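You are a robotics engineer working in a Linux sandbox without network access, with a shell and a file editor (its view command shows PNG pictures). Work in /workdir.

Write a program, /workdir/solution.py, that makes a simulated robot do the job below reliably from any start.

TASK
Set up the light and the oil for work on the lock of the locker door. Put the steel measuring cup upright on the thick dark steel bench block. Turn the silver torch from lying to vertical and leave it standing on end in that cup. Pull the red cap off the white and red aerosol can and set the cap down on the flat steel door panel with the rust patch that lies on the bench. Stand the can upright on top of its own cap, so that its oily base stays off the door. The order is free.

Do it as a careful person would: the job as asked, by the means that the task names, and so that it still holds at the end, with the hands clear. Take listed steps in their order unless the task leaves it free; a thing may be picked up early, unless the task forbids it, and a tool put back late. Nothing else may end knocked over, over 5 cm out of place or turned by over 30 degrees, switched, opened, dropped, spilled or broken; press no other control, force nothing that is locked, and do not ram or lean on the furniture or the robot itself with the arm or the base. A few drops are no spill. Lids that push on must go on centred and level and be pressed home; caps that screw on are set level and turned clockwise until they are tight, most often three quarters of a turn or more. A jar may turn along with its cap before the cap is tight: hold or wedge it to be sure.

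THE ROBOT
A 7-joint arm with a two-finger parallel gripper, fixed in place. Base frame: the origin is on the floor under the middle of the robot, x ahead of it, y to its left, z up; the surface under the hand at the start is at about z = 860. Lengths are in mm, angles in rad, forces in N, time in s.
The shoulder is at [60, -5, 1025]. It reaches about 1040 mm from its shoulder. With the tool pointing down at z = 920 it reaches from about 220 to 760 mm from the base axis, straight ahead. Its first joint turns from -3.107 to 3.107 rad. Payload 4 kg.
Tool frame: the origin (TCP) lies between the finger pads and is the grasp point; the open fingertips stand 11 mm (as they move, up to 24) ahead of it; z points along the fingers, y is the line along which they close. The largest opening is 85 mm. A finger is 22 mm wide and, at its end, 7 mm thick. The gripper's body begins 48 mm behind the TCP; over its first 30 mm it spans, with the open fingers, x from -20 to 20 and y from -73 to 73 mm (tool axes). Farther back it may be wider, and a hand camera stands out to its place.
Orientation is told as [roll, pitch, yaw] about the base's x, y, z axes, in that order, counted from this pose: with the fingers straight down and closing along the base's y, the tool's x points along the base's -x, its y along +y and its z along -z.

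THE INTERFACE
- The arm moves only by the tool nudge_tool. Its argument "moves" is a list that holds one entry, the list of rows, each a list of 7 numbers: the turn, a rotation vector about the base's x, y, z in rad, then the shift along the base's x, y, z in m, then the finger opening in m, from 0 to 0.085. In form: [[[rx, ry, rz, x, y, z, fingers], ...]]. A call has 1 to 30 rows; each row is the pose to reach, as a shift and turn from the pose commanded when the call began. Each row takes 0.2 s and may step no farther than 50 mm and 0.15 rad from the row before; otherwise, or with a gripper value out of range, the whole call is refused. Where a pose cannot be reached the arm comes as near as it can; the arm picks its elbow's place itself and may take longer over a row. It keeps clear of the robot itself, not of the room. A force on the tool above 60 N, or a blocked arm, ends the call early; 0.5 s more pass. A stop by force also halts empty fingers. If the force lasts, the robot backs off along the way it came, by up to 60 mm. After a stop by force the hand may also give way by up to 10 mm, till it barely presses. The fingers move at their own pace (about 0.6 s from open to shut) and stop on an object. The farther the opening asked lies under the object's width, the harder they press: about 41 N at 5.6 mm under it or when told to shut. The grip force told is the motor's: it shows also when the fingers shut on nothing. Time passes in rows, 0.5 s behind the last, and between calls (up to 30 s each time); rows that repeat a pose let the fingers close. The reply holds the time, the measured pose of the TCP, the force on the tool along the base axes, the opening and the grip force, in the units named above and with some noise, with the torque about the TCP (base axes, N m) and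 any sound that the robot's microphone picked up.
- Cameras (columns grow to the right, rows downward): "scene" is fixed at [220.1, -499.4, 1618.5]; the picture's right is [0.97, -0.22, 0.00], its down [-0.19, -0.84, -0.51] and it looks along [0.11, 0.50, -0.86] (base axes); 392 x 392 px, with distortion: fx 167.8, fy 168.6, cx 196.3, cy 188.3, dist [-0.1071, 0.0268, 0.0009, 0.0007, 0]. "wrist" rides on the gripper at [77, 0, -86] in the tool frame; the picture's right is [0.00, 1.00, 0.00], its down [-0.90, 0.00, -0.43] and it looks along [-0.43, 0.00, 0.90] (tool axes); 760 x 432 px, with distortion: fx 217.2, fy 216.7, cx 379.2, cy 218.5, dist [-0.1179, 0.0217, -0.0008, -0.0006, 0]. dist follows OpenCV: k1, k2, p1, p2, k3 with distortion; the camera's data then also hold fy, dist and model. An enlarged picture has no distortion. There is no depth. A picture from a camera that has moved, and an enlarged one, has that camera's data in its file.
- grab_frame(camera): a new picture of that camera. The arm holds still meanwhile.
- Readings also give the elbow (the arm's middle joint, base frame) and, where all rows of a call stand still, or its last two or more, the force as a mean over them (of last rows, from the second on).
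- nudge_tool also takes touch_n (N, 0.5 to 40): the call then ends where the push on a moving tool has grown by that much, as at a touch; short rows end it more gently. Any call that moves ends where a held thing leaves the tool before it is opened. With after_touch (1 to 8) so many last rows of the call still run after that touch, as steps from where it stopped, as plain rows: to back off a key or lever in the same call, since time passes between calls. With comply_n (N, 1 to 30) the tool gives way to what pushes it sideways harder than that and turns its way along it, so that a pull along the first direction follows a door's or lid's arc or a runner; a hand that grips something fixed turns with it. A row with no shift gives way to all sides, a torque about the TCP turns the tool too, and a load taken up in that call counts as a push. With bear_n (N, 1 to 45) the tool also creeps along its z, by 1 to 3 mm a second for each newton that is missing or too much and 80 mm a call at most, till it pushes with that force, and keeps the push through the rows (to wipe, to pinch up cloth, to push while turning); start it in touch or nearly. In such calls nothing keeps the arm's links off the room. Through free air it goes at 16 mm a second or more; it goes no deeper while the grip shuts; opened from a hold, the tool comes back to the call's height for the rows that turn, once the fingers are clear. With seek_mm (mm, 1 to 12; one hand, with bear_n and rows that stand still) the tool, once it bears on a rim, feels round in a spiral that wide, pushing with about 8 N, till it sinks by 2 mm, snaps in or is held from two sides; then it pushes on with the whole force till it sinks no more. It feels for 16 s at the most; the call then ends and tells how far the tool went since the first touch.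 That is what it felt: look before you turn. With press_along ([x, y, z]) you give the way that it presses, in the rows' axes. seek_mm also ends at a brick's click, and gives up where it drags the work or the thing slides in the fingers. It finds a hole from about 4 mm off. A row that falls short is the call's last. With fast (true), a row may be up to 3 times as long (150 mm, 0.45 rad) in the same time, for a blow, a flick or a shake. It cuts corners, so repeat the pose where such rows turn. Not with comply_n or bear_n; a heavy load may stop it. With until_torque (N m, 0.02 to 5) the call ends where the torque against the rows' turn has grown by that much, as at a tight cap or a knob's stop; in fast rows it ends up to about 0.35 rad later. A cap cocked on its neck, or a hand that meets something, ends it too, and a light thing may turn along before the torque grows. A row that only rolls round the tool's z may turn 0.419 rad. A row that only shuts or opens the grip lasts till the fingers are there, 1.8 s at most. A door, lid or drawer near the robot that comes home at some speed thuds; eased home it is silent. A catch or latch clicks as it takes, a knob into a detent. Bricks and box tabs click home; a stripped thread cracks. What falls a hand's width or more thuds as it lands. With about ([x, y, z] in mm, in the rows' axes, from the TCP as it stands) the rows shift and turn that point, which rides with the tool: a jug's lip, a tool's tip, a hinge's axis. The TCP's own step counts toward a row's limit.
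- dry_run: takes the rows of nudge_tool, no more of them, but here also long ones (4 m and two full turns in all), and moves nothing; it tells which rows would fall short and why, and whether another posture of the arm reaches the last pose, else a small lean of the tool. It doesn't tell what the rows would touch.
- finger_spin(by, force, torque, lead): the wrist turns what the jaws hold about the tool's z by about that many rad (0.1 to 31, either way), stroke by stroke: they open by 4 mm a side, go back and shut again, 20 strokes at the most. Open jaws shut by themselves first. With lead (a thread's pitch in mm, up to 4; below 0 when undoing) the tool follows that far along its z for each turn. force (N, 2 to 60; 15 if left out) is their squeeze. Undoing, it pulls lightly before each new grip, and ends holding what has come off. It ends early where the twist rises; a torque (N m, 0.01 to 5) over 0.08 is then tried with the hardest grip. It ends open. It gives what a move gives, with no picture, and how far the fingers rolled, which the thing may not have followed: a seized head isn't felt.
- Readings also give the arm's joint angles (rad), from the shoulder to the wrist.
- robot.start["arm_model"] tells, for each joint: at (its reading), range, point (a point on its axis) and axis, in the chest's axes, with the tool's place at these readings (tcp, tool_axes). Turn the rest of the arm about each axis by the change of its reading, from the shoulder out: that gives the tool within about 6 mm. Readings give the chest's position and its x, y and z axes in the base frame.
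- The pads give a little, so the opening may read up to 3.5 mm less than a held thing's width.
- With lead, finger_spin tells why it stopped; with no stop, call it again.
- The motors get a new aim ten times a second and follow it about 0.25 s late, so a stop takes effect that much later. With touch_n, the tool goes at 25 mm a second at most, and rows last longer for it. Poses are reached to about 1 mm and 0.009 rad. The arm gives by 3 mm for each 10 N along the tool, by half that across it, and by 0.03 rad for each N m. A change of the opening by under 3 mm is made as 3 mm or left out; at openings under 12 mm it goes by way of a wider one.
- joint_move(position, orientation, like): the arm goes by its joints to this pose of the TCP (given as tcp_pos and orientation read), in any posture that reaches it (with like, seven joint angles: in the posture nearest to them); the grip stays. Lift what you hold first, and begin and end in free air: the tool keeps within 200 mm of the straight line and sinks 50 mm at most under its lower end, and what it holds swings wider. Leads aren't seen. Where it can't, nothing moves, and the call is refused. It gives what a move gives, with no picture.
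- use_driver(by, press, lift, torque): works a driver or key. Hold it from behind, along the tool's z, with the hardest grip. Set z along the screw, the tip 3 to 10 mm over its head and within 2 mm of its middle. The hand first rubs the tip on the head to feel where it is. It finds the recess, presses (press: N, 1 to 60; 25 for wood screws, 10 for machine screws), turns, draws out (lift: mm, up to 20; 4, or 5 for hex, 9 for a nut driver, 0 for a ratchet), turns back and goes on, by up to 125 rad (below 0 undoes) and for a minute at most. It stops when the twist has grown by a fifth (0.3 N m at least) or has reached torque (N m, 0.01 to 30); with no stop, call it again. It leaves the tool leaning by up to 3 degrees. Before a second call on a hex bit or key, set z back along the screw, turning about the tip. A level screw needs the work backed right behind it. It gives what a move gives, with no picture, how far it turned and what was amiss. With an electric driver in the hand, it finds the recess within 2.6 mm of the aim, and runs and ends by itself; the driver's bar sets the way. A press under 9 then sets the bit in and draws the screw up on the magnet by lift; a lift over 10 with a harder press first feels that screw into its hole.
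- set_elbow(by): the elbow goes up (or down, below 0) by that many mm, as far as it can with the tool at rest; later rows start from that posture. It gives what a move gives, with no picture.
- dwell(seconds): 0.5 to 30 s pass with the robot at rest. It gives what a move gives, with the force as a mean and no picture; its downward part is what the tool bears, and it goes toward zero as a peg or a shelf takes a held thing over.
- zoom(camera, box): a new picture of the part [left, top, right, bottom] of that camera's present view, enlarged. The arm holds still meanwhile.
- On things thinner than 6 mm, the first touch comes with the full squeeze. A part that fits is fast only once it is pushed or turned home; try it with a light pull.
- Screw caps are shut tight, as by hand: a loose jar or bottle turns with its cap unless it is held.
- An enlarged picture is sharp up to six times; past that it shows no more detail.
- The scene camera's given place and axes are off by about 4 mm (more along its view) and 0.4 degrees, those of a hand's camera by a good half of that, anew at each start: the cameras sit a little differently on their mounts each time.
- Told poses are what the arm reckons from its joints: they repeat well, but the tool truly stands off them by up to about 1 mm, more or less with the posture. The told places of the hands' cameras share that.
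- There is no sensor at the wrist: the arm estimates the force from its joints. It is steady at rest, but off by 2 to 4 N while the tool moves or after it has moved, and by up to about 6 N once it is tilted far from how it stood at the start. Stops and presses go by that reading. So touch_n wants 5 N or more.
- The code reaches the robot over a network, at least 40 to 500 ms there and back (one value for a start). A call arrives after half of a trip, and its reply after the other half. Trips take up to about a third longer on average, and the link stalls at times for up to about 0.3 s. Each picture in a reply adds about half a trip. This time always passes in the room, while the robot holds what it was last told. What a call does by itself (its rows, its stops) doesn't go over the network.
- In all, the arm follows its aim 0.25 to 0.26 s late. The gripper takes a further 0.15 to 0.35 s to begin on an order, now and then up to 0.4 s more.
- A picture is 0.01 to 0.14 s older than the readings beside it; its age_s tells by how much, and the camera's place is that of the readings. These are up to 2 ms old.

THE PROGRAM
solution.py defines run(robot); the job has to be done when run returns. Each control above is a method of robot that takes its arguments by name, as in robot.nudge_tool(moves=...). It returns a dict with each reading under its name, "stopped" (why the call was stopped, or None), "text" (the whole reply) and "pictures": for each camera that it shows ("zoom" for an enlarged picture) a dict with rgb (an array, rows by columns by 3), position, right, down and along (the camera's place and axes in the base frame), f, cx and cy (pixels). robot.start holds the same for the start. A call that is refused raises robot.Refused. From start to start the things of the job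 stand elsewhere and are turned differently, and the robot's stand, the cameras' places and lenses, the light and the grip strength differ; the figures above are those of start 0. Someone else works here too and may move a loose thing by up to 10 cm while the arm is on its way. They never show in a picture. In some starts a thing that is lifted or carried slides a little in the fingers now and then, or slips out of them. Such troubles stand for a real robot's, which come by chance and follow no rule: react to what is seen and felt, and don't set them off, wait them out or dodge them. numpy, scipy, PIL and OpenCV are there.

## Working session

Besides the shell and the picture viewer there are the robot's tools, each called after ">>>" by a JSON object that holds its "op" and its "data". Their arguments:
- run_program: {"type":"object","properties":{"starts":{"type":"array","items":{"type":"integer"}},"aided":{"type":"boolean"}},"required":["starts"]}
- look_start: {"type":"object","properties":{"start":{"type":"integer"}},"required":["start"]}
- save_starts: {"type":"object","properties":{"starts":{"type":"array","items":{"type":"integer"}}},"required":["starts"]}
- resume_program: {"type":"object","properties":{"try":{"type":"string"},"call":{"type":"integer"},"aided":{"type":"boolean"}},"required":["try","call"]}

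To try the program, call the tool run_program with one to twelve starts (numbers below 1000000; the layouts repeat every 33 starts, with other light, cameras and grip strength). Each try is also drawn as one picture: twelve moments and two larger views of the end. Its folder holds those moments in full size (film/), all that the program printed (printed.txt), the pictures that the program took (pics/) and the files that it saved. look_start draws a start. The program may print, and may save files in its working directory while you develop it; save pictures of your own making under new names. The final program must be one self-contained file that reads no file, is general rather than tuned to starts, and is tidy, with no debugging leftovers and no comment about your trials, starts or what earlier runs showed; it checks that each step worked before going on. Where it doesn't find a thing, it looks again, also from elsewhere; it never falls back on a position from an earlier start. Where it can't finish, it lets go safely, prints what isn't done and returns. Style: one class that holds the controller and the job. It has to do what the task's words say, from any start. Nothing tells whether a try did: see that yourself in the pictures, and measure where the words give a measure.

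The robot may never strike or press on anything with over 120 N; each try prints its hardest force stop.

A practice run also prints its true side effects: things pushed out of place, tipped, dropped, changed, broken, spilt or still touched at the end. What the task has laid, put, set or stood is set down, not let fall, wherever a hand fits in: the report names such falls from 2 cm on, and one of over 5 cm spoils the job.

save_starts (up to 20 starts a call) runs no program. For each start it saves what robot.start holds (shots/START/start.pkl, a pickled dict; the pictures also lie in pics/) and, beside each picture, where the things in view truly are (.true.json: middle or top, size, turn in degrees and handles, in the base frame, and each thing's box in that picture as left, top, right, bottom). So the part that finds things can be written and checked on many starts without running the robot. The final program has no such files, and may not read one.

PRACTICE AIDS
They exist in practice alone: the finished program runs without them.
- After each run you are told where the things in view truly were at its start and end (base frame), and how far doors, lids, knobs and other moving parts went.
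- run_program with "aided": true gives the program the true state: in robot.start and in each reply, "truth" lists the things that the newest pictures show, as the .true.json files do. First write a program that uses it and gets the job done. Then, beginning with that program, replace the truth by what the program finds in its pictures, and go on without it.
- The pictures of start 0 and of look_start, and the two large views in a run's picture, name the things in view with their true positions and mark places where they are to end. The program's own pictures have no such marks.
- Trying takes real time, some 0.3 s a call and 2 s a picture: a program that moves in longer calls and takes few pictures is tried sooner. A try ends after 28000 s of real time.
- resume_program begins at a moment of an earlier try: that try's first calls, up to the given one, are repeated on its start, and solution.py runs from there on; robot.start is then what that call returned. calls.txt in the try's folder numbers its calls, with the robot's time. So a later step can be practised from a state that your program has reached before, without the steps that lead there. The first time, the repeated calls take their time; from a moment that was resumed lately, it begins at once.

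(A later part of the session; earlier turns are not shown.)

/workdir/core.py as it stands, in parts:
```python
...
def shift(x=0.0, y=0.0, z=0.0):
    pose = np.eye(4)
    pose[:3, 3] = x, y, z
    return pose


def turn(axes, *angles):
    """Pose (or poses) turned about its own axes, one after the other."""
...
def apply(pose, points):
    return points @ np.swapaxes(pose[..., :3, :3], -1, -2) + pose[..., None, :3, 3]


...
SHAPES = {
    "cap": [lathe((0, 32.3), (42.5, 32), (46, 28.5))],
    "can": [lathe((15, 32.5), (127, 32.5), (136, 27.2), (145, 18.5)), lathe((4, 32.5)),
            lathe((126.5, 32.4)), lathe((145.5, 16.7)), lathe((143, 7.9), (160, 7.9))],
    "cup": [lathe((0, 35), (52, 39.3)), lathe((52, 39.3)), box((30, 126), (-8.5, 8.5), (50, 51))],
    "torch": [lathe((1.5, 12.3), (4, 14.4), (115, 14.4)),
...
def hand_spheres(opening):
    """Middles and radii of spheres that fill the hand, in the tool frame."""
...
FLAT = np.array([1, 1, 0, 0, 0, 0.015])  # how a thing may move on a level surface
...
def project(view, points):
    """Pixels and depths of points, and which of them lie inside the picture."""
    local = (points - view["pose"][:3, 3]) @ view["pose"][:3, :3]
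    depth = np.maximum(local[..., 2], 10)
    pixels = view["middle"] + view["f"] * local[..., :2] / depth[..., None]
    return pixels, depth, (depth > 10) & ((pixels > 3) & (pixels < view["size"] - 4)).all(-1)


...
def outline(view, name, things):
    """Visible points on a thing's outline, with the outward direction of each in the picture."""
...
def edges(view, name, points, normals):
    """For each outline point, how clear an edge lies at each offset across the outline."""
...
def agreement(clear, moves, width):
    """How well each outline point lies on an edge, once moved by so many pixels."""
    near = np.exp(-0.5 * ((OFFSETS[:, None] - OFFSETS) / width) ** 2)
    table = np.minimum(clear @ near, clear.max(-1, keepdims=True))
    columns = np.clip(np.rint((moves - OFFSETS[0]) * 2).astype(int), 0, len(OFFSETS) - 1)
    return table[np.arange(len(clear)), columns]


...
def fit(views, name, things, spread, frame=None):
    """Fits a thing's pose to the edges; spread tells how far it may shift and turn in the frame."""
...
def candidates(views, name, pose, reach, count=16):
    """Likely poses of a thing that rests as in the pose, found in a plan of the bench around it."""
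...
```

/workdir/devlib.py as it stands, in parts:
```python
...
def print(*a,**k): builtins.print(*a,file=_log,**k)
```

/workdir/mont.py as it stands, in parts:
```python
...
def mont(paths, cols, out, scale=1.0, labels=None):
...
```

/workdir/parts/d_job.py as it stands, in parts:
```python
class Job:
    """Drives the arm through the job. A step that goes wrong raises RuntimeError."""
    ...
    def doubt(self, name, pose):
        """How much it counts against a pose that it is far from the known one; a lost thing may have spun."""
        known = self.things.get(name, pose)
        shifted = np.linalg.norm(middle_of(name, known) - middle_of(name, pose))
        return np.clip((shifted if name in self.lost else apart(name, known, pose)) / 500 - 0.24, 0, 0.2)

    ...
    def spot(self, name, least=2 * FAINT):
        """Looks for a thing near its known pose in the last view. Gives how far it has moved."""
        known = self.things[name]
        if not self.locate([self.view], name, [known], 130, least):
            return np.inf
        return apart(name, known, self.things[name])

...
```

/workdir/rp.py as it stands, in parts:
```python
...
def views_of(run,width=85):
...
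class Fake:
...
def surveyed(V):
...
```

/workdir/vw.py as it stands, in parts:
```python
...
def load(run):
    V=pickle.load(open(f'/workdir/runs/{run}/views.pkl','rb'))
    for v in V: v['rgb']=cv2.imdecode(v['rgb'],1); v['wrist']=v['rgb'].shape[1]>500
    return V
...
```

View /workdir/runs/051_start2054/film.png

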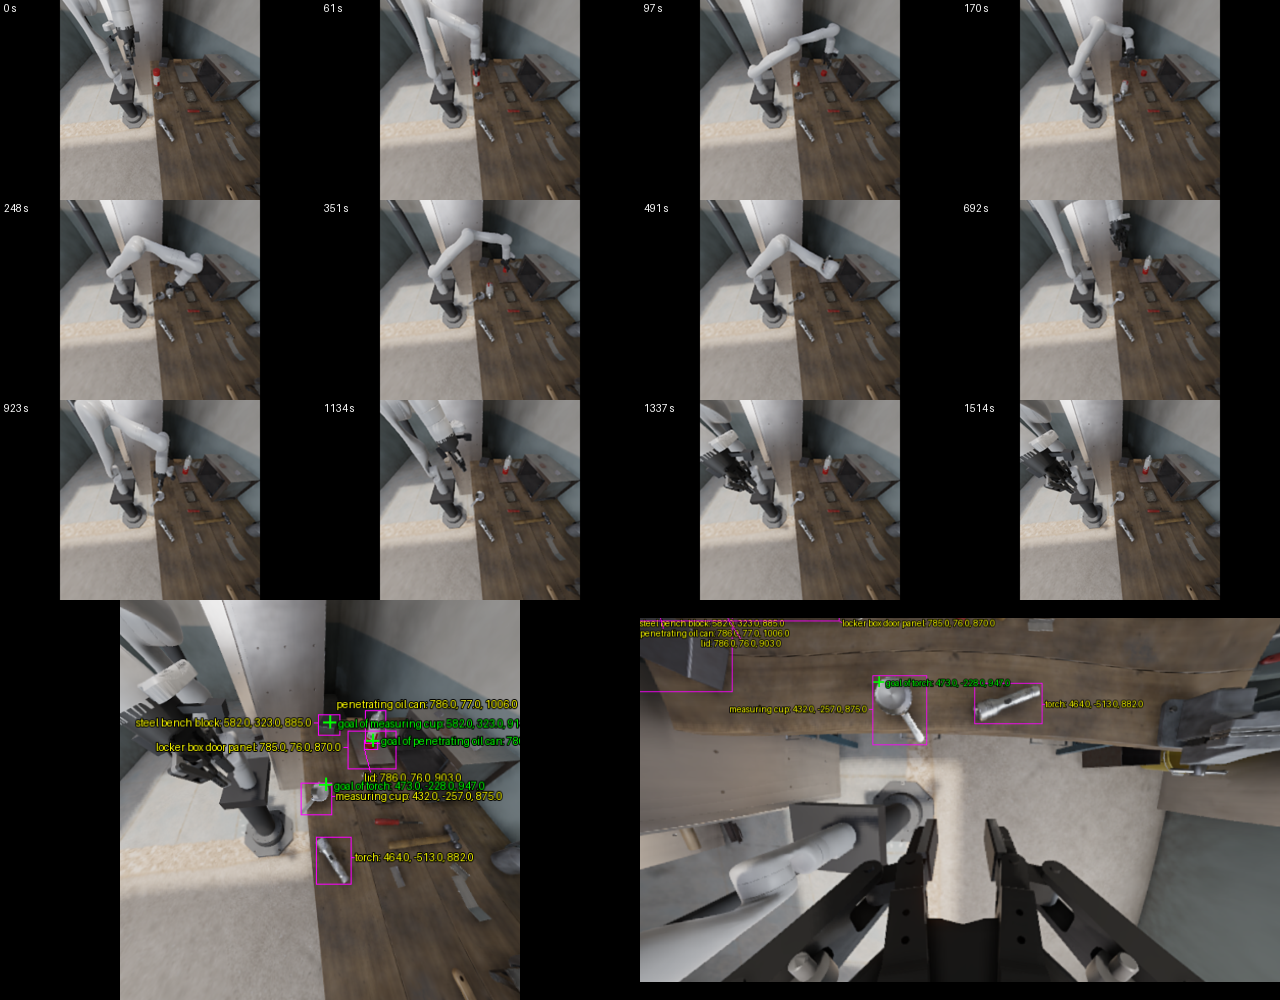

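```bash
cd /workdir && python3 ends.py 051 /tmp/x.png; cat mont.py; cat ends.py; ls runs/051_start2054/pics | grep png | tr '\n' ' '; sed -n 40,140p runs/051_start2054/calls.txt | tr '\n' ';'
```

```text
import sys, cv2, numpy as np
def mont(paths, cols, out, scale=1.0, labels=None):
    ims=[cv2.imread(p) if isinstance(p,str) else p for p in paths]
    ims=[cv2.resize(i,None,fx=scale,fy=scale,interpolation=cv2.INTER_AREA if scale<1 else cv2.INTER_CUBIC) for i in ims]
    h=max(i.shape[0] for i in ims); w=max(i.shape[1] for i in ims)
    rows=(len(ims)+cols-1)//cols
    M=np.zeros((rows*h,cols*w,3),np.uint8)
    for k,i in enumerate(ims):
        i=i.copy()
        if labels: cv2.putText(i,str(labels[k]),(4,16),cv2.FONT_HERSHEY_SIMPLEX,0.5,(0,255,255),1,cv2.LINE_AA)
        M[k//cols*h:k//cols*h+i.shape[0],k%cols*w:k%cols*w+i.shape[1]]=i
    cv2.imwrite(out,M)
import sys,glob
from PIL import Image,ImageDraw
D=sorted(glob.glob('runs/%s_start*'%sys.argv[1]))
W,H=500,284
M=Image.new('RGB',(W*3,H*((len(D)+2)//3)))
for i,d in enumerate(D):
    f=sorted(glob.glob(d+'/pics/*_zoom.png'))[-1]
    im=Image.open(f).convert('RGB'); w,h=im.size
    im=im.resize((W,H),Image.LANCZOS); ImageDraw.Draw(im).text((4,4),d[-4:],fill=(255,255,0))
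    M.paste(im,(i%3*W,i//3*H))
M.save(sys.argv[2])
000_scene.png 000_wrist.png 001_zoom.png 002_zoom.png 005_zoom.png 007_zoom.png 010_zoom.png 013_zoom.png 016_zoom.png 018_zoom.png 022_zoom.png 031_zoom.png 033_zoom.png 036_zoom.png 039_zoom.png 041_zoom.png 045_zoom.png 049_zoom.png 053_zoom.png 056_zoom.png 058_zoom.png 062_zoom.png 071_zoom.png 073_zoom.png 077_zoom.png 080_zoom.png 082_zoom.png 086_zoom.png 090_zoom.png 096_zoom.png 099_zoom.png 101_zoom.png 104_zoom.png 106_zoom.png 109_zoom.png 114_zoom.png 120_zoom.png 122_zoom.png 125_zoom.png 128_zoom.png 131_zoom.png 134_zoom.png 139_zoom.png 142_zoom.png 149_zoom.png 154_zoom.png 156_zoom.png 159_zoom.png 161_zoom.png 163_zoom.png 165_zoom.png 169_zoom.png 173_zoom.png 175_zoom.png 177_zoom.png 180_zoom.png 184_zoom.png 187_zoom.png 189_zoom.png 192_zoom.png 194_zoom.png 196_zoom.png 198_zoom.png 202_zoom.png 206_zoom.png 212_zoom.png 214_zoom.png 216_zoom.png 219_zoom.png 221_zoom.png 224_zoom.png 228_zoom.png 232_zoom.png 234_zoom.png 237_zoom.png 240_zoom.png 244_zoom.png 246_zoom.png 248_zoom.png 253_zoom.png 255_zoom.png 259_zoom.png 261_zoom.png 263_zoom.png 265_zoom.png 268_zoom.png 270_zoom.png 272_zoom.png 274_zoom.png 276_zoom.png 279_zoom.png 281_zoom.png 283_zoom.png 285_zoom.png 288_zoom.png 290_zoom.png 293_zoom.png 295_zoom.png 297_zoom.png 300_zoom.png 302_zoom.png 304_zoom.png 306_zoom.png 308_zoom.png 310_zoom.png 313_zoom.png 315_zoom.png 317_zoom.png 319_zoom.png 321_zoom.png 323_zoom.png 326_zoom.png 328_zoom.png 330_zoom.png 332_zoom.png 334_zoom.png 336_zoom.png 338_zoom.png 341_zoom.png 344_zoom.png 346_zoom.png 348_zoom.png 351_zoom.png 353_zoom.png 355_zoom.png 357_zoom.png 359_zoom.png 361_zoom.png 363_zoom.png 366_zoom.png 368_zoom.png 370_zoom.png 372_zoom.png 374_zoom.png 377_zoom.png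 380_zoom.png 382_zoom.png 384_zoom.png 386_zoom.png 388_zoom.png 390_zoom.png 393_zoom.png 396_zoom.png 398_zoom.png 400_zoom.png 402_zoom.png 404_zoom.png 406_zoom.png 409_zoom.png 411_zoom.png 413_zoom.png 415_zoom.png 417_zoom.png 419_zoom.png 422_zoom.png 424_zoom.png 426_zoom.png 428_zoom.png 430_zoom.png 432_zoom.png 434_zoom.png 436_zoom.png 438_zoom.png 441_zoom.png 443_zoom.png 446_zoom.png 448_zoom.png 450_zoom.png 452_zoom.png 454_zoom.png 457_zoom.png 459_zoom.png 461_zoom.png 463_zoom.png 465_zoom.png 467_zoom.png 469_zoom.png 472_zoom.png 475_zoom.png 477_zoom.png 479_zoom.png 481_zoom.png 483_zoom.png 485_zoom.png 487_zoom.png 489_zoom.png 491_zoom.png 493_zoom.png 497_zoom.png 499_zoom.png 501_zoom.png 503_zoom.png 505_zoom.png 507_zoom.png 509_zoom.png 511_zoom.png 514_zoom.png 517_zoom.png 519_zoom.png 521_zoom.png 523_zoom.png 525_zoom.png 527_zoom.png 529_zoom.png 531_zoom.png 533_zoom.png 535_zoom.png 538_zoom.png 540_zoom.png 542_zoom.png 544_zoom.png 40 96.7 s nudge_tool;41 97.2 s zoom;42 102.7 s nudge_tool;43 103.3 s zoom;44 105.8 s nudge_tool;45 106.3 s zoom;46 108.7 s nudge_tool;47 111.6 s nudge_tool;48 112.2 s zoom;49 114.4 s nudge_tool;50 116.2 s nudge_tool;51 118.3 s nudge_tool;52 120.1 s nudge_tool;53 122.2 s nudge_tool;54 126.3 s nudge_tool;55 126.8 s zoom;56 131.8 s nudge_tool;57 132.2 s zoom;58 136.6 s nudge_tool;59 140.0 s joint_move;60 140.4 s zoom;61 149.4 s nudge_tool;62 150.0 s zoom;63 152.4 s nudge_tool;64 153.1 s zoom;65 155.1 s nudge_tool;66 158.1 s nudge_tool;67 158.5 s zoom;68 160.5 s nudge_tool;69 162.9 s nudge_tool;70 165.4 s nudge_tool;71 165.9 s zoom;72 169.7 s nudge_tool;73 171.7 s nudge_tool;74 173.7 s nudge_tool;75 178.5 s nudge_tool;76 179.0 s zoom;77 181.8 s nudge_tool;78 182.4 s zoom;79 186.1 s nudge_tool;80 186.6 s zoom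;81 197.0 s nudge_tool;82 197.4 s zoom;83 200.1 s nudge_tool;84 200.6 s zoom;85 203.0 s nudge_tool;86 205.8 s nudge_tool;87 206.2 s zoom;88 208.8 s nudge_tool;89 210.9 s nudge_tool;90 213.2 s nudge_tool;91 213.7 s zoom;92 216.9 s nudge_tool;93 218.9 s nudge_tool;94 221.0 s nudge_tool;95 225.1 s nudge_tool;96 225.6 s zoom;97 228.9 s nudge_tool;98 229.4 s zoom;99 233.5 s nudge_tool;100 234.0 s zoom;101 242.4 s nudge_tool;102 244.3 s set_elbow;103 244.8 s zoom;104 247.6 s nudge_tool;105 248.2 s zoom;106 250.5 s nudge_tool;107 253.3 s nudge_tool;108 253.8 s zoom;109 256.1 s nudge_tool;110 258.5 s nudge_tool;111 260.9 s nudge_tool;112 261.4 s zoom;113 269.2 s nudge_tool;114 271.6 s nudge_tool;115 272.1 s zoom;116 280.4 s nudge_tool;117 282.8 s nudge_tool;118 287.7 s nudge_tool;119 289.5 s nudge_tool;120 292.4 s nudge_tool;121 292.9 s zoom;122 294.6 s nudge_tool;123 296.6 s nudge_tool;124 301.5 s nudge_tool;125 302.1 s zoom;126 310.0 s nudge_tool;127 310.5 s zoom;128 313.9 s nudge_tool;129 314.4 s zoom;130 317.3 s nudge_tool;131 317.9 s zoom;132 325.5 s nudge_tool;133 325.9 s zoom;134 328.0 s nudge_tool;135 328.4 s zoom;136 330.2 s nudge_tool;137 333.0 s nudge_tool;138 333.5 s zoom;139 335.3 s nudge_tool;140 337.6 s nudge_tool;
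```

View /tmp/x.png

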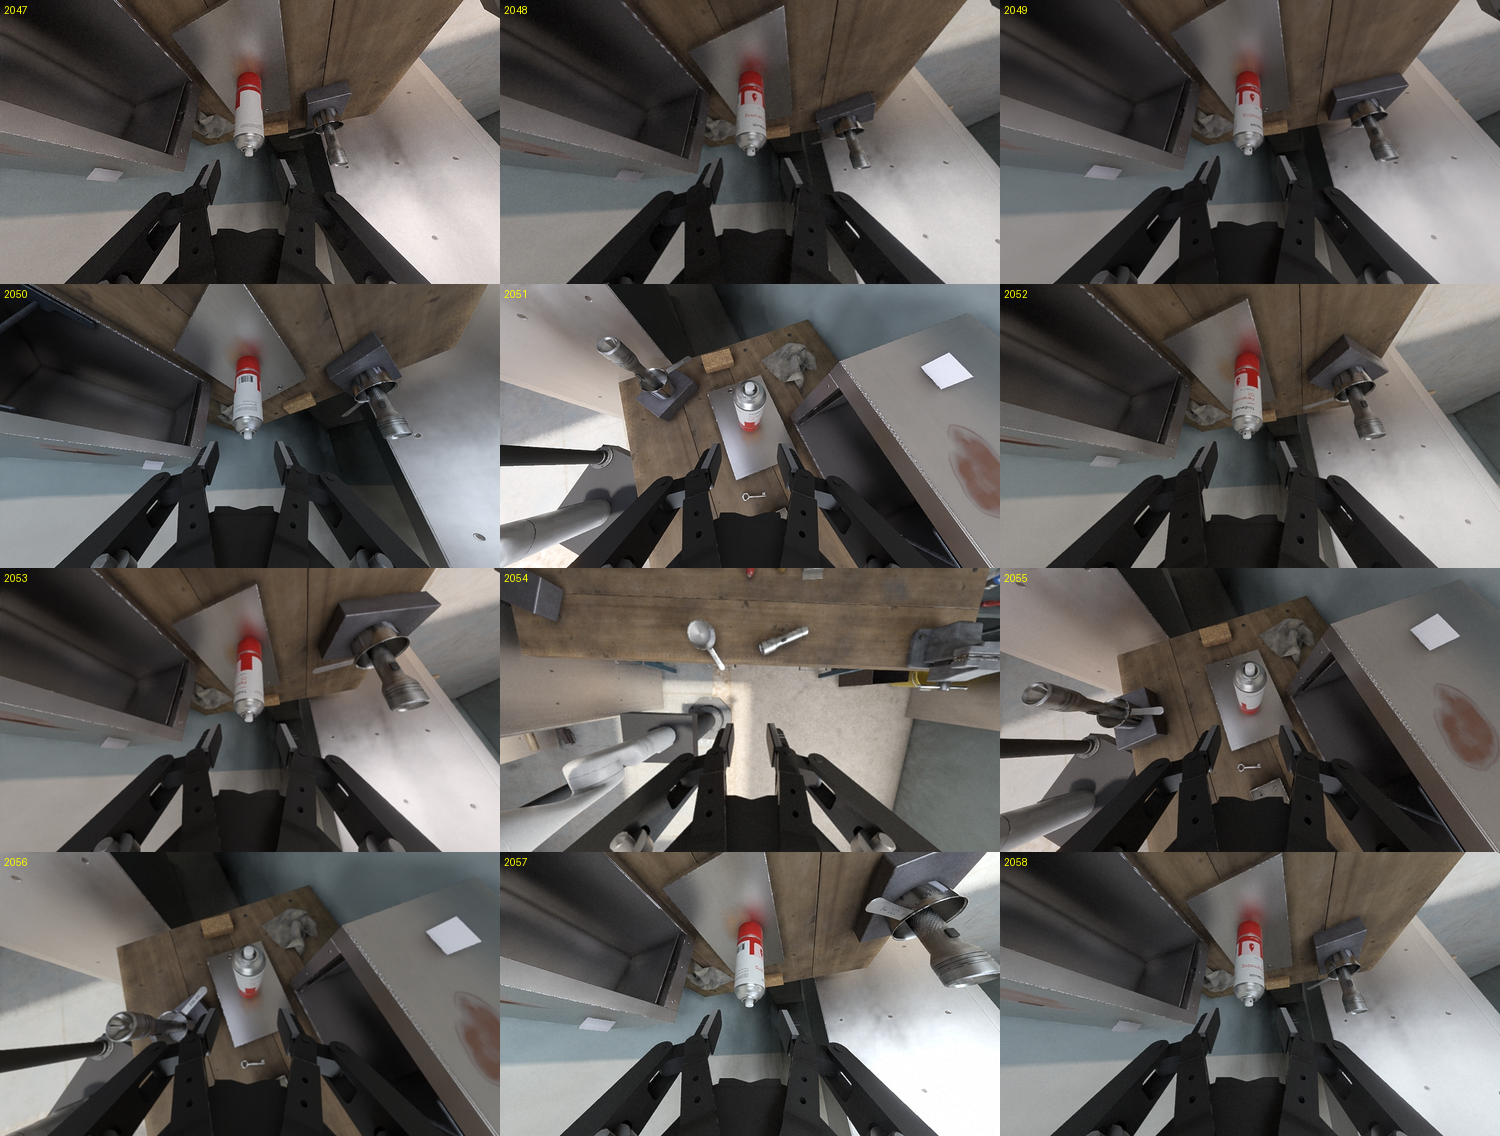

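```bash
cd /workdir && python3 -c "
from mont import mont
N='049 053 056 058 062 071 073 077 080 082 086 090 096 099 101 104 106 109 114 120'.split()
mont(['runs/051_start2054/pics/%s_zoom.png'%n for n in N],4,'/tmp/a.png',0.42,N)
import cv2; print(cv2.imread('/tmp/a.png').shape)"
```

```text
(910, 1276, 3)
```

View /tmp/a.png

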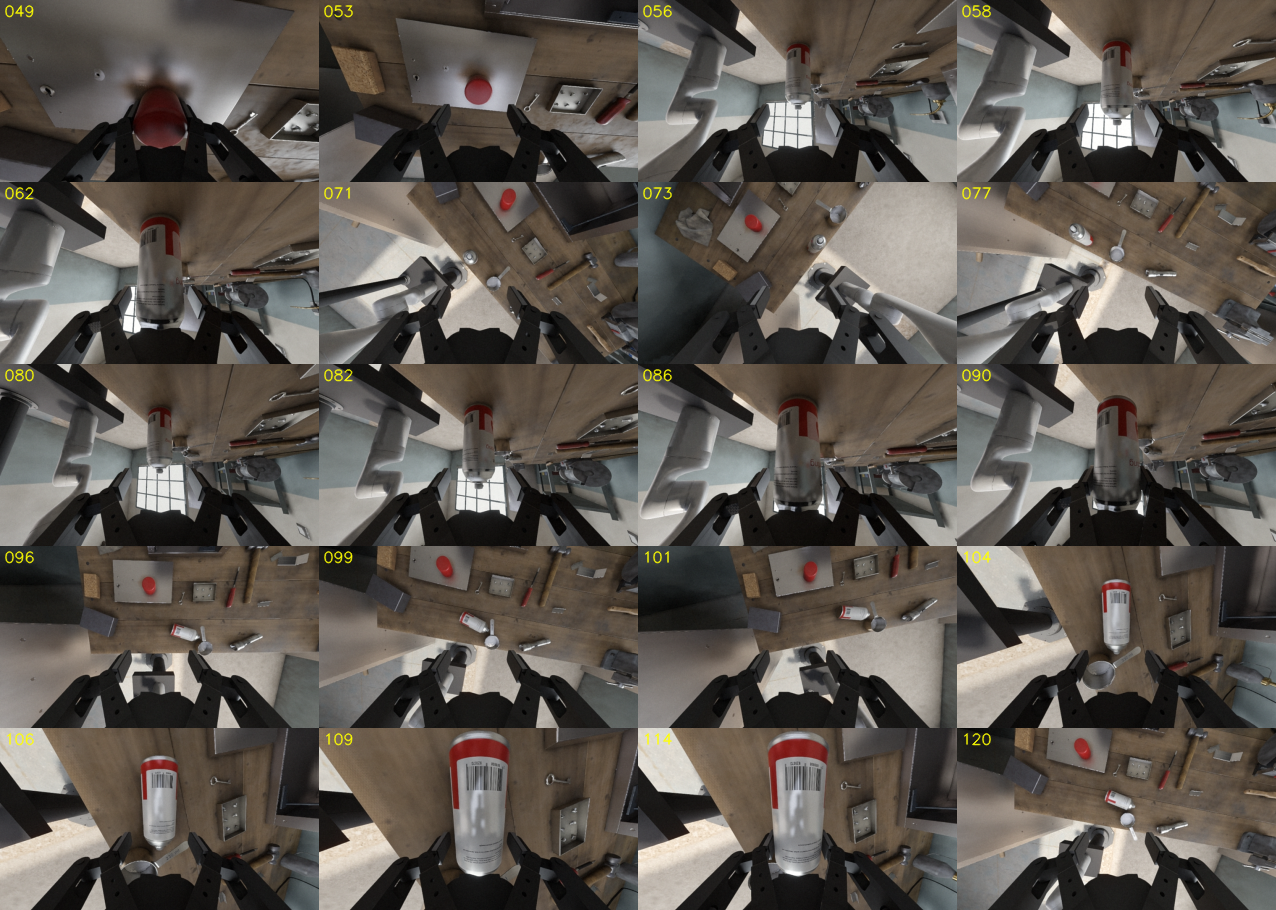

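```bash
cd /workdir && for f in rp13.py rp14.py rp15.py rp12.py tipplan.py; do echo "== $f"; cat $f; done; cat runs/051_start2054/pics/120_zoom.json; ls parts; grep -l "cannot get round the cup\|cup is nowhere" runs/*/printed.txt
```

```text
== rp13.py
# replays the first search for the cup of tries, with all resting poses
import os; os.environ['OMP_NUM_THREADS']=os.environ['OPENBLAS_NUM_THREADS']='1'
from rp import *
import core,time,cv2; cv2.setNumThreads(1)
from multiprocessing import Pool
def one(run):
    V=views_of(run); job,views=surveyed(V); K=sorted(V); T=job.things
    T['cap']=T['door']@shift(z=20); T['can']=T['cap']@shift(z=46); job.capped=False
    hi=[k for k in K[8:] if V[k]['pose'][2,3]>1300]; out=[]
    if not hi: return run+' none'
    views=[V[k] for k in hi[:3]]
    for v in views:
        m,r=hand_spheres(85 if run.startswith(('037','038','039','040')) else 34); v['spheres']=(apply(v['tool'],m),r)
    job.lost.add('cup'); mid=(T['cup'][:2,3]+T['block'][:2,3])/2; last=shift(*mid,BENCH); T['cup']=last
    REC=[]; ev=core.evidence
    def rec(v,n,t):
        x=ev(v,n,t); REC.append((x,t[n])); return x
    core.evidence=rec; t0=time.time()
    job.locate(views,'cup',[last@shift(z=h)@r for h in (0,50,20) for r in RESTS['cup']],350); core.evidence=ev
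    best=lambda lo,hi:max([x for x,p in REC if lo<p[2,2]<hi]+[0])
    s='%s up %.2f side %.2f down %.2f -> %s z%.1f %.0fs'%(run,best(.7,2),best(-.7,.7),best(-2,-.7),(T['cup']@[43.5,0,26,1])[:3].round(),T['cup'][2,2],time.time()-t0)
    if '2014' in run:
        for k in (108,110):
            m,r=hand_spheres(34); V[k]['spheres']=(apply(V[k]['tool'],m),r); job.view=V[k]; s+=' | %d moved %.1f ev %.2f'%(k,job.spot('cup'),evidence([V[k]],'cup',T))
    return s
R=['043_start2014','043_start2013','043_start2016','034_start1009','044_start2016','039_start8','039_start21','039_start24','040_start17','038_start14','038_start29','038_start24']
with Pool(2) as Q:
    for s in Q.imap(one,R): print(s,flush=True)
== rp14.py
import os; os.environ['OMP_NUM_THREADS']=os.environ['OPENBLAS_NUM_THREADS']='1'
from rp import *
import rp,pickle
_g=glob.glob; rp.glob.glob=lambda p:[f for f in sorted(_g(p)) if int(f.split('/')[-1][:3])<=110]
V=views_of('043_start2014'); job,views=surveyed(V); T=job.things
T['cap']=T['door']@shift(z=20); T['can']=T['cap']@shift(z=46); job.capped=False
for k in (100,103,105,108,110):
    m,r=hand_spheres(34); V[k]['spheres']=(apply(V[k]['tool'],m),r)
views=[V[k] for k in (100,103,105)]
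pickle.dump((T,{k:V[k] for k in (100,103,105,108,110)}),open('/tmp/c14.pkl','wb'))
for rest in (shift(z=52)@turn('X',np.pi),)+tuple(shift(-39,0,0)@turn('Y',-t)@shift(39,0,52)@turn('X',np.pi) for t in (0.12,0.22)):
    for like,st in candidates(views,'cup',shift(450,300,BENCH)@rest,350)[:3]:
        s='%.2f %s'%(like,st[:3,3].round())
        for sp in (FLAT,FREE):
            p=fit(views,'cup',{**T,'cup':st},4*sp); s+=' | %.2f %s z%.2f'%(evidence(views,'cup',{**T,'cup':p}),(p@[43.5,0,26,1])[:3].round(),p[2,2])
        print(s,job.possible('cup',st))
== rp15.py
from rp import *
import pickle
T,V=pickle.load(open('/tmp/c14.pkl','rb')); views=[V[k] for k in (100,103,105)]
rest=shift(-39,0,0)@turn('Y',-.12)@shift(39,0,52)@turn('X',np.pi)
st=candidates(views,'cup',shift(450,300,BENCH)@rest,350)[0][1]; A=fit(views,'cup',{**T,'cup':st},4*FREE)
st=max(candidates(views,'cup',shift(450,300,BENCH),350)[:4],key=lambda e:evidence(views,'cup',{**T,'cup':fit(views,'cup',{**T,'cup':e[1]},4*FLAT)}))[1]; B=fit(views,'cup',{**T,'cup':st},4*FLAT)
print(A.round(2),B.round(2),sep='\n'); rows=[]
for P in (A,B):
    row=[]
    for k in (100,103,105,110):
        v=V[k]; c=project(v,np.array([[575,345,890.]]))[0][0]; h=int(v['f']*115/project(v,np.array([[575,345,890.]]))[1][0]); s=170/h
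        im=cv2.warpAffine(v['rgb'],np.array([[s,0,170-s*c[0]],[0,s,170-s*c[1]]]),(340,340),flags=cv2.INTER_CUBIC); im=np.clip(im*1.4,0,255).astype(np.uint8)
        for p in project(v,outline(v,'cup',{**T,'cup':P})[0])[0]: cv2.circle(im,tuple(np.round((p-c)*s+170).astype(int)),1,(0,255,0),-1)
        row.append(im)
    rows.append(np.hstack(row))
Image.fromarray(np.vstack(rows)).save('/tmp/c14.png')
== rp12.py
from rp import *
import rp,core
from pv import draw; import os; os.chdir('/workdir')
_g=glob.glob; rp.glob.glob=lambda p:sorted(_g(p))[:6]
REC=[]; ev=core.evidence
def rec(views,name,things):
    x=ev(views,name,things); REC.append((name,x,things[name])); return x
core.evidence=rec
ims=[]
for run in ('034_start1006','034_start1010','034_start1004','034_start1005'):
    REC.clear(); V=views_of(run); job,views=surveyed(V); m=middle_of('torch',job.things['torch'])
    x,p=max([(x,p) for n,x,p in REC if n=='torch' and np.linalg.norm(middle_of(n,p)-m)>40],key=lambda e:e[0])
    print(run,round(x,2),middle_of('torch',p).round(),m.round())
    for w in views[1:4:2]:
        im=draw(w,{**job.things,'torch':p},['torch'],2); u,v=project(w,middle_of('torch',p)[None])[0][0]*2
        ims.append(cv2.getRectSubPix(im,(400,400),(float(np.clip(u,0,1500)),float(np.clip(v,0,860)))))
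cv2.imwrite('/tmp/e5.png',np.vstack([np.hstack(ims[:4]),np.hstack(ims[4:])]))
== tipplan.py
from rp import *
import rp
_g=glob.glob; rp.glob.glob=lambda p:sorted(_g(p))[:6]
for run in ('034_start1003','034_start1004','034_start1005','034_start1009','034_start1017','034_start1025'):
    V=views_of(run); job,views=surveyed(V); t=job.things; job.gape=OPEN
    t['cap']=t['door']@shift(z=20); t['can']=t['cap']@shift(z=46); job.capped=False
    home=t['cup']; out=[]
    for u in (0,0.3,0.6):
        s=''
        for rest in RESTS['cup'][1:]:
            for yaw in around(12):
                p=home[:2,3]*(1-u)+t['block'][:2,3]*u
                t['cup']=g=shift(*p,BENCH)@turn('Z',yaw+azimuth(p))@rest
                if min(distance_to(o,t[o],apply(g,POINTS['cup'])).min() for o in ('door','block','torch'))<0: s+='x'; continue
                s+='#' if job.plan('cup',*job.goals_of('cup')) else 'h' if job.plan('cup',*job.homes_of('cup')) else '.'
            s+=' '
        out.append(s)
    print(run,*out,sep=' | ',flush=True)
{"position": [507.8, -167.3, 1336.6], "right": [0.1836, -0.983, 0.0033], "down": [-0.9729, -0.1812, 0.144], "along": [-0.141, -0.0297, -0.9895], "f": 190.1, "cx": 378.3, "cy": 219.3, "age_s": 0.025}a_head.py
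b_shapes.py
c_see.py
d_job.py
runs/034_start1009/printed.txt
runs/037_start24/printed.txt
runs/038_start24/printed.txt
runs/043_start2014/printed.txt
runs/045_start2024/printed.txt
runs/051_start2054/printed.txt
```

```bash
cd /workdir && cat cover.py; cat fake.py; grep -c "search cup" runs/*/log.txt | grep -v ":0"; grep -c "cup has left" runs/*/printed.txt | grep -v ":0"; nproc
```

```text
# offline: for things that have slipped somewhere along their way, is there a plan, and does it go through?
import lanes
from lanes import *
from collections import Counter
def rest_at(job,n,xy,rest,yaw):
    for h in (50,20,0):
        P=shift(*xy,BENCH+h)@turn('Z',yaw)@rest; P=shift(*(xy-middle_of(n,P)[:2]))@P
        if job.possible(n,P): return P
def attempt(job,n):
    T=job.things; job.shunned=[]
    job.held=None; job.tool=job.perch(azimuth(T[n][:3,3]),450,0); job.track=[]; job.tools=[]
    for stage in range(3):
        job.opening=job.gape=OPEN if tipped(n,T[n]) else OPENING[n]; job.reply['width']=job.opening; job.held=None
        plan=job.plan(n,*job.goals_of(n)) or job.plan(n,*job.homes_of(n))
        if not plan: return 'nogrip%d'%stage
        grip=plan[0]
        try:
            job.travel(T[n]@grip@shift(z=-100))
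            job.tool=T[n]@grip; job.held=n; job.taken=T[n]; job.in_hand=np.linalg.inv(grip); job.reply['width']=75 if tipped(n,T[n]) else WIDTH[n]
            job.straight(shift(z=LIFT[n])@job.tool); g=job.carry(n)
            if g is not None: job.travel(shift(z=OVER[n])@T[SUPPORT[n]]@g@grip); return 'ok%d'%stage
            job.put_back(n)
        except RuntimeError as e: return str(e)[-9:]+str(stage)+('h' if job.held else '')
    return 'loop'
def one(k):
    r=lanes.one(k)[1]; rng=np.random.default_rng(k); out=[]
    for n in os.environ.get('WHO','cap can cup torch').split():
        for i in range(int(os.environ.get('M',4))):
            job=job_for(k); job.k=-1; T=job.things; job.capped=False
            for m in list(SUPPORT)[:list(SUPPORT).index(n)]: T[m]=r['T'][m]; job.placed.add(m)
            track=r[n+'t'][0]; P=None; j=(i%4>0)*rng.integers(1,len(RESTS[n])) if n!='torch' else 0
            while P is None:
                xy=track[rng.integers(len(track))][:2]+rng.normal(size=2)*(60 if j else 35)
                y=(np.linalg.inv(job.lane)@(*xy,0,1))[1]
                if -160<y<330: P=rest_at(job,n,xy,RESTS[n][j],rng.uniform(0,7))
            T[n]=P; T0=dict(T); out.append((n,min(j,1),attempt(job,n),k,T0))
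    return out
if __name__=='__main__':
    R=sum(Pool(2).map(one,range(33),1),[]); pickle.dump(R,open('/tmp/cover.pkl','wb'))
    for key in sorted({r[:2] for r in R}): print(key,dict(Counter(r[2] for r in R if r[:2]==key)))
# kinematic stand-in for the robot: checks the planner on saved starts
import sys, pickle, json, time
sys.path.insert(0,'/workdir')
import numpy as np
from dev import *
class Fake:
    class Refused(Exception): pass
    def __init__(s,k):
        s.start=pickle.load(open(f'/workdir/shots/{k}/start.pkl','rb')); s.truth={}
        for c in ('scene','wrist'):
            for t in json.load(open(f'/workdir/shots/{k}/pics/000_{c}.true.json'))['things']:
                if t['name'] in NAMES: s.truth[NAMES[t['name']]]=t
        s.nrows=0
    def rep(s,T,w,stop=None):
        return dict(tcp_pos=T[:3,3].tolist(),orientation=Rotation.from_matrix(T[:3,:3]@np.diag([-1.,1,-1])).as_euler('xyz').tolist(),width=w,stopped=stop,text='pop')
    def joint_move(s,position,orientation,like): return dict(tcp_pos=position,orientation=orientation,width=85,stopped=None,text='')
    def nudge_tool(s,moves,touch_n=None):
        m=np.array(moves[0]); T0=s.job.tool; prev=T0; stop=None
        if touch_n and s.job.held: m=m[:-4]; stop='as much as was asked'
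        for r in m:
            T=T0.copy(); T[:3,:3]=Rotation.from_rotvec(r[:3]).as_matrix()@T0[:3,:3]; T[:3,3]+=r[3:6]*1000
            g=gap(T,prev); prev=T; s.nrows+=1
            if g[0]>50 or g[1]>0.15: print('   STEP',g)
            q=joints_of(T)
            if (q<JOINT_LOW-0.03).any() or (q>JOINT_HIGH+0.03).any(): s.bad.add(s.job.now+str(np.where((q<JOINT_LOW-0.03)|(q>JOINT_HIGH+0.03))[0]))
        return s.rep(T,r[6]*1000 or {'cap':65,'can':65,'cup':1,'torch':28}[s.job.now],stop)
class J(Job):
    now=''
    def look_at(s,n): pass
    def take(s,n):
        s.now=n; super().take(n); s.out.append('%s tilt %d q%s'%(n,np.degrees(np.arccos(-s.tool[2,2])),np.round(joints_of(s.tool)[3:],1).tolist()))
    def fingers(s,w):
        if w>0: s.out.append('> %d q%s c%d'%(np.degrees(np.arccos(-s.tool[2,2])),np.round(joints_of(s.tool)[3:],1).tolist(),s.clearance(s.tool,w,skip=(s.now,))))
        super().fingers(w)
    def find_all(s):
        for n,t in s.robot.truth.items(): s.things[n]=tpose(t)
        a=azimuth(s.things['can'][:3,3]); s.unwind(shift(60+430*np.cos(a),430*np.sin(a),1220)@facing(a-1.4,0.3))
if __name__=='__main__':
  for k in (map(int,sys.argv[1:]) if sys.argv[1:] else range(33)):
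    f=Fake(k); f.bad=set(); j=J(f); j.out=[]; f.job=j; t=time.time()
    try: j.run()
    except (Trouble,KeyError) as e: j.out.append('FAIL '+repr(e))
    d=np.linalg.inv(j.things['door'])@j.things['cap'][:,3]
    print(k,'%.0fs'%(time.time()-t),f.nrows,d[:2].round(),*j.out[(2 if len(j.out)>7 else 0):],f.bad or '')
runs/019_start5/log.txt:1
runs/021_start5/log.txt:1
runs/022_start12/log.txt:1
runs/023_start18/log.txt:1
runs/023_start7/log.txt:1
runs/026_start1/log.txt:1
runs/026_start22/log.txt:1
runs/026_start6/log.txt:1
runs/028_start126/log.txt:2
runs/031_start170/log.txt:1
runs/035_start1009/log.txt:1
runs/036_start14/log.txt:1
runs/037_start1/log.txt:2
runs/037_start14/log.txt:5
runs/037_start19/log.txt:1
runs/037_start2/log.txt:2
runs/037_start24/log.txt:12
runs/037_start8/log.txt:1
runs/038_start11/log.txt:1
runs/038_start14/log.txt:1
runs/038_start17/log.txt:2
runs/038_start24/log.txt:36
runs/038_start29/log.txt:1
runs/038_start4/log.txt:1
runs/039_start21/log.txt:1
runs/039_start24/log.txt:1
runs/039_start8/log.txt:1
runs/040_start17/log.txt:1
runs/044_start2016/log.txt:1
runs/046_start2029/log.txt:2
runs/050_start2040/log.txt:2
runs/021_start5/printed.txt:1
runs/022_start12/printed.txt:1
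runs/023_start18/printed.txt:1
runs/027_start123/printed.txt:2
runs/027_start126/printed.txt:1
runs/027_start128/printed.txt:1
runs/028_start126/printed.txt:1
runs/034_start1009/printed.txt:2
runs/034_start1012/printed.txt:1
runs/038_start11/printed.txt:1
runs/038_start4/printed.txt:1
runs/043_start2013/printed.txt:1
runs/043_start2014/printed.txt:1
runs/043_start2016/printed.txt:1
runs/044_start2016/printed.txt:1
runs/046_start2029/printed.txt:1
runs/048_start2038/printed.txt:1
runs/048_start2044/printed.txt:1
runs/050_start2040/printed.txt:1
runs/051_start2057/printed.txt:1
2
```

```bash
cd /workdir && cat rp.py; cat > rp16.py <<'E'
from rp import *
import rp
_g=glob.glob; KS=(246,248,253,255,259,261,263,265,268,270,272,274)
rp.glob.glob=lambda p:[f for f in sorted(_g(p)) if int(f.split('/')[-1][:3])<=13 or int(f.split('/')[-1][:3]) in KS]
V=views_of('051_start2054'); job,views=surveyed(V); T=job.things
T['cap']=T['door']@shift(z=20); T['can']=T['cap']@shift(z=46); job.capped=False
for k in KS:
    m,r=hand_spheres(34); V[k]['spheres']=(apply(V[k]['tool'],m),r); print(k,V[k]['tool'][:3,3].round())
import pickle; pickle.dump((T,{k:V[k] for k in KS}),open('/tmp/c54.pkl','wb'))
ims=[]
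for k in KS:
    v=V[k]; C=np.array([[450,-245,885.]]); c=project(v,C)[0][0]; h=int(v['f']*115/project(v,C)[1][0]); s=150/h
    ims.append(np.clip(cv2.warpAffine(v['rgb'],np.array([[s,0,150-s*c[0]],[0,s,150-s*c[1]]]),(300,300),flags=cv2.INTER_CUBIC)*1.2,0,255).astype(np.uint8)[...,::-1])
from mont import mont
mont(ims,4,'/tmp/a.png',1,KS)
E
python3 rp16.py
```

```text
# replays the survey of an unaided try from its saved pictures
import sys,glob,json,numpy as np
from PIL import Image
from core import *
def pic(f):
    j=json.load(open(f[:-4]+'.json')); j['rgb']=np.array(Image.open(f).convert('RGB')); return j
def views_of(run,width=85):
    d='runs/%s/pics/'%run; w0=pic(d+'000_wrist.png'); out={}
    E=shift(77,0,-86); E[:3,:3]=Rotation.from_matrix(np.c_[[0,1,0],[-.9,0,-.43],[-.43,0,.9]]).as_matrix()
    for f in sorted(glob.glob(d+'*zoom.png')):
        p=pic(f)
        if p['rgb'].shape[0]==p['rgb'].shape[1]: continue
        C=shift(*p['position']); C[:3,:3]=np.c_[p['right'],p['down'],p['along']]
        T=C@np.linalg.inv(E); m,r=hand_spheres(width)
        v=make_view(p,(apply(T,m),r),np.eye(4)); v['rgb']=p['rgb']; v['tool']=T; out[int(f.split('/')[-1][:3])]=v
    return out
class Fake:
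    start={'tcp_pos':[400,0,1200],'orientation':[0,0,0],'width':85}
def surveyed(V):
    K=sorted(V); job=Job(Fake()); T=V[K[0]]['tool']; job.tool=T
    middle = shift(*SHOULDER[:2]) @ turn("Z", azimuth(T[:3, 3])) @ shift(350, 0, BENCH)
    guesses = {"cap": middle @ shift(z=CAP_SEAT), "door": middle, "block": middle, "cup": middle,"torch": middle @ RESTS["torch"][0]}
    views=[V[k] for k in K[1:5]]
    for name,g in guesses.items():
        if name=='torch': job.align(views)
        job.locate(views,name,[g],850)
    door = job.things["door"]; behind = door[:3, 1] * np.sign((door[:3, 3] - SHOULDER) @ door[:3, 1]); left = np.cross([0, 0, 1], behind)
    job.walls = [(door[:3, 3] + TO_CABINET * left, -left),(door[:3, 3] + TO_LOCKER * behind, -behind)]
    for v in V.values(): v['pose']=v['told']@job.mount
    job.homes=dict(job.things)
    return job,views
if __name__=='__main__':
    V=views_of(sys.argv[1]); print(sorted(V)); job,views=surveyed(V)
    for n,p in job.things.items(): print(n,middle_of(n,p).round(),p[:3,2].round(2),round(evidence(views,n,job.things),2))
246 [ 424. -262. 1004.]
248 [ 434. -265.  958.]
253 [ 436. -265. 1004.]
255 [ 435. -265.  958.]
259 [ 514. -160. 1231.]
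261 [ 304. -339. 1231.]
263 [ 499.   26. 1231.]
265 [ 472. -213. 1003.]
268 [ 357. -280. 1232.]
270 [ 485.  -64. 1232.]
272 [ 336. -390. 1231.]
274 [ 467. -214. 1003.]
```

View /tmp/a.png

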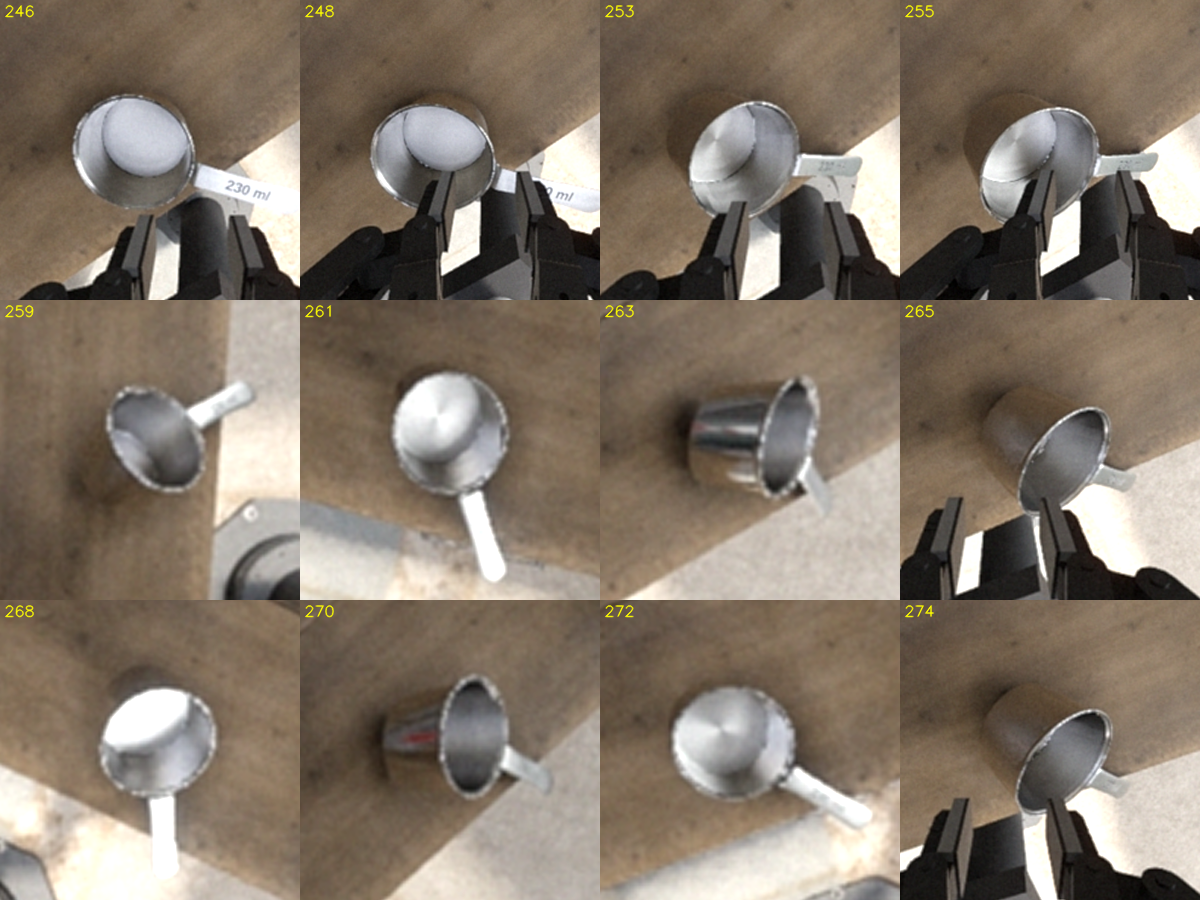

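```bash
cd /workdir && cat > rp17.py <<'E'
from rp import *
import pickle,core
T,V=pickle.load(open('/tmp/c54.pkl','rb'))
job=Job(Fake()); job.things=T; job.capped=False
yaw=lambda p:round(np.degrees(np.arctan2(p[1,0],p[0,0])))
print('known',T['cup'][:3,3].round(),yaw(T['cup']))
ev=core.evidence
def parts(v,p):
    S=SHAPES['cup']; out=[]
    for i in range(3):
        pts,nr=outline(v,'cup',{**T,'cup':p}); loc=(pts-p[:3,3])@p[:3,:3]; h=np.hypot(loc[:,0],loc[:,1])>42
        clear,_=edges(v,'cup',pts,nr); b=agreement(clear,np.arange(-12,13,2)[:,None]+np.zeros(len(pts)),1.3); e=b[6]-b.mean(0)
        return 'body %d %.2f handle %d %.2f'%((~h).sum(),e[~h].mean(),h.sum(),e[h].mean() if h.any() else 0)
def rec(v,n,t):
    x=ev(v,n,t); print('   ',round(x,2),t[n][:3,3].round(),yaw(t[n]),'doubt %.2f'%job.doubt(n,t[n]),parts(v[0],t[n])); return x
core.evidence=rec
for k in (246,248):
    job.view=V[k]; print(k,[(round(l,2),p[:2,3].round().tolist(),yaw(p)) for l,p in candidates([V[k]],'cup',T['cup'],130)[:4]]); print(job.spot('cup'),yaw(T['cup']))
    for a in np.radians((-170,-160,-150,-140,-130,-120)):
        p=fit([V[k]],'cup',{**T,'cup':shift(*T['cup'][:3,3])@turn('Z',a)},4*FLAT); rec([V[k]],'cup',{**T,'cup':p})
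E
python3 rp17.py
```

```text
known [ 444. -236.  860.] 7
246 [(np.float32(0.72), [456.0, -239.0], -143), (np.float32(0.65), [456.0, -242.0], 67), (np.float32(0.59), [456.0, -242.0], -45), (np.float32(0.27), [351.0, -194.0], 142)]
    0.75 [ 457. -240.  860.] -144 doubt 0.20 body 203 0.46 handle 70 0.47
    0.59 [ 457. -240.  860.] 68 doubt 0.00 body 203 0.46 handle 67 0.04
    0.53 [ 457. -240.  860.] -46 doubt 0.00 body 211 0.44 handle 84 0.01
    0.15 [ 358. -193.  860.] 136 doubt 0.20 body 110 0.12 handle 26 0.18
    0.55 [ 457. -240.  860.] 5 doubt 0.00 body 205 0.45 handle 84 0.01
15.810645047010036 5
    0.63 [ 457. -240.  860.] -165 doubt 0.20 body 203 0.46 handle 51 0.09
    0.59 [ 457. -240.  860.] -155 doubt 0.20 body 203 0.46 handle 63 0.03
    0.75 [ 457. -240.  860.] -144 doubt 0.20 body 203 0.46 handle 70 0.47
    0.75 [ 457. -240.  860.] -144 doubt 0.20 body 203 0.46 handle 70 0.47
    0.56 [ 457. -240.  860.] -134 doubt 0.20 body 211 0.43 handle 72 0.02
    0.55 [ 457. -240.  860.] -120 doubt 0.20 body 210 0.44 handle 78 0.00
248 [(np.float32(0.6), [457.0, -240.0], -145), (np.float32(0.55), [457.0, -240.0], 65), (np.float32(0.48), [457.0, -240.0], -47), (np.float32(0.31), [385.0, -327.0], 170)]
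    0.64 [ 458. -241.  860.] -145 doubt 0.20 body 188 0.40 handle 73 0.39
    0.43 [ 458. -241.  860.] 65 doubt 0.01 body 187 0.40 handle 82 -0.00
    0.42 [ 458. -241.  860.] -47 doubt 0.00 body 194 0.39 handle 84 0.00
    0.17 [ 387. -326.  860.] 172 doubt 0.20 body 203 0.10 handle 58 0.04
    0.44 [ 458. -241.  860.] 6 doubt 0.00 body 189 0.40 handle 84 0.00
1.0667247598104137 6
    0.55 [ 458. -241.  860.] -173 doubt 0.20 body 188 0.40 handle 28 0.02
    0.56 [ 458. -241.  860.] -165 doubt 0.20 body 189 0.40 handle 21 0.09
    0.64 [ 458. -241.  860.] -145 doubt 0.20 body 188 0.41 handle 73 0.39
    0.64 [ 458. -241.  860.] -145 doubt 0.20 body 188 0.41 handle 73 0.39
    0.45 [ 458. -241.  860.] -131 doubt 0.20 body 193 0.39 handle 80 -0.01
    0.45 [ 458. -241.  860.] -121 doubt 0.20 body 194 0.39 handle 84 0.02
```

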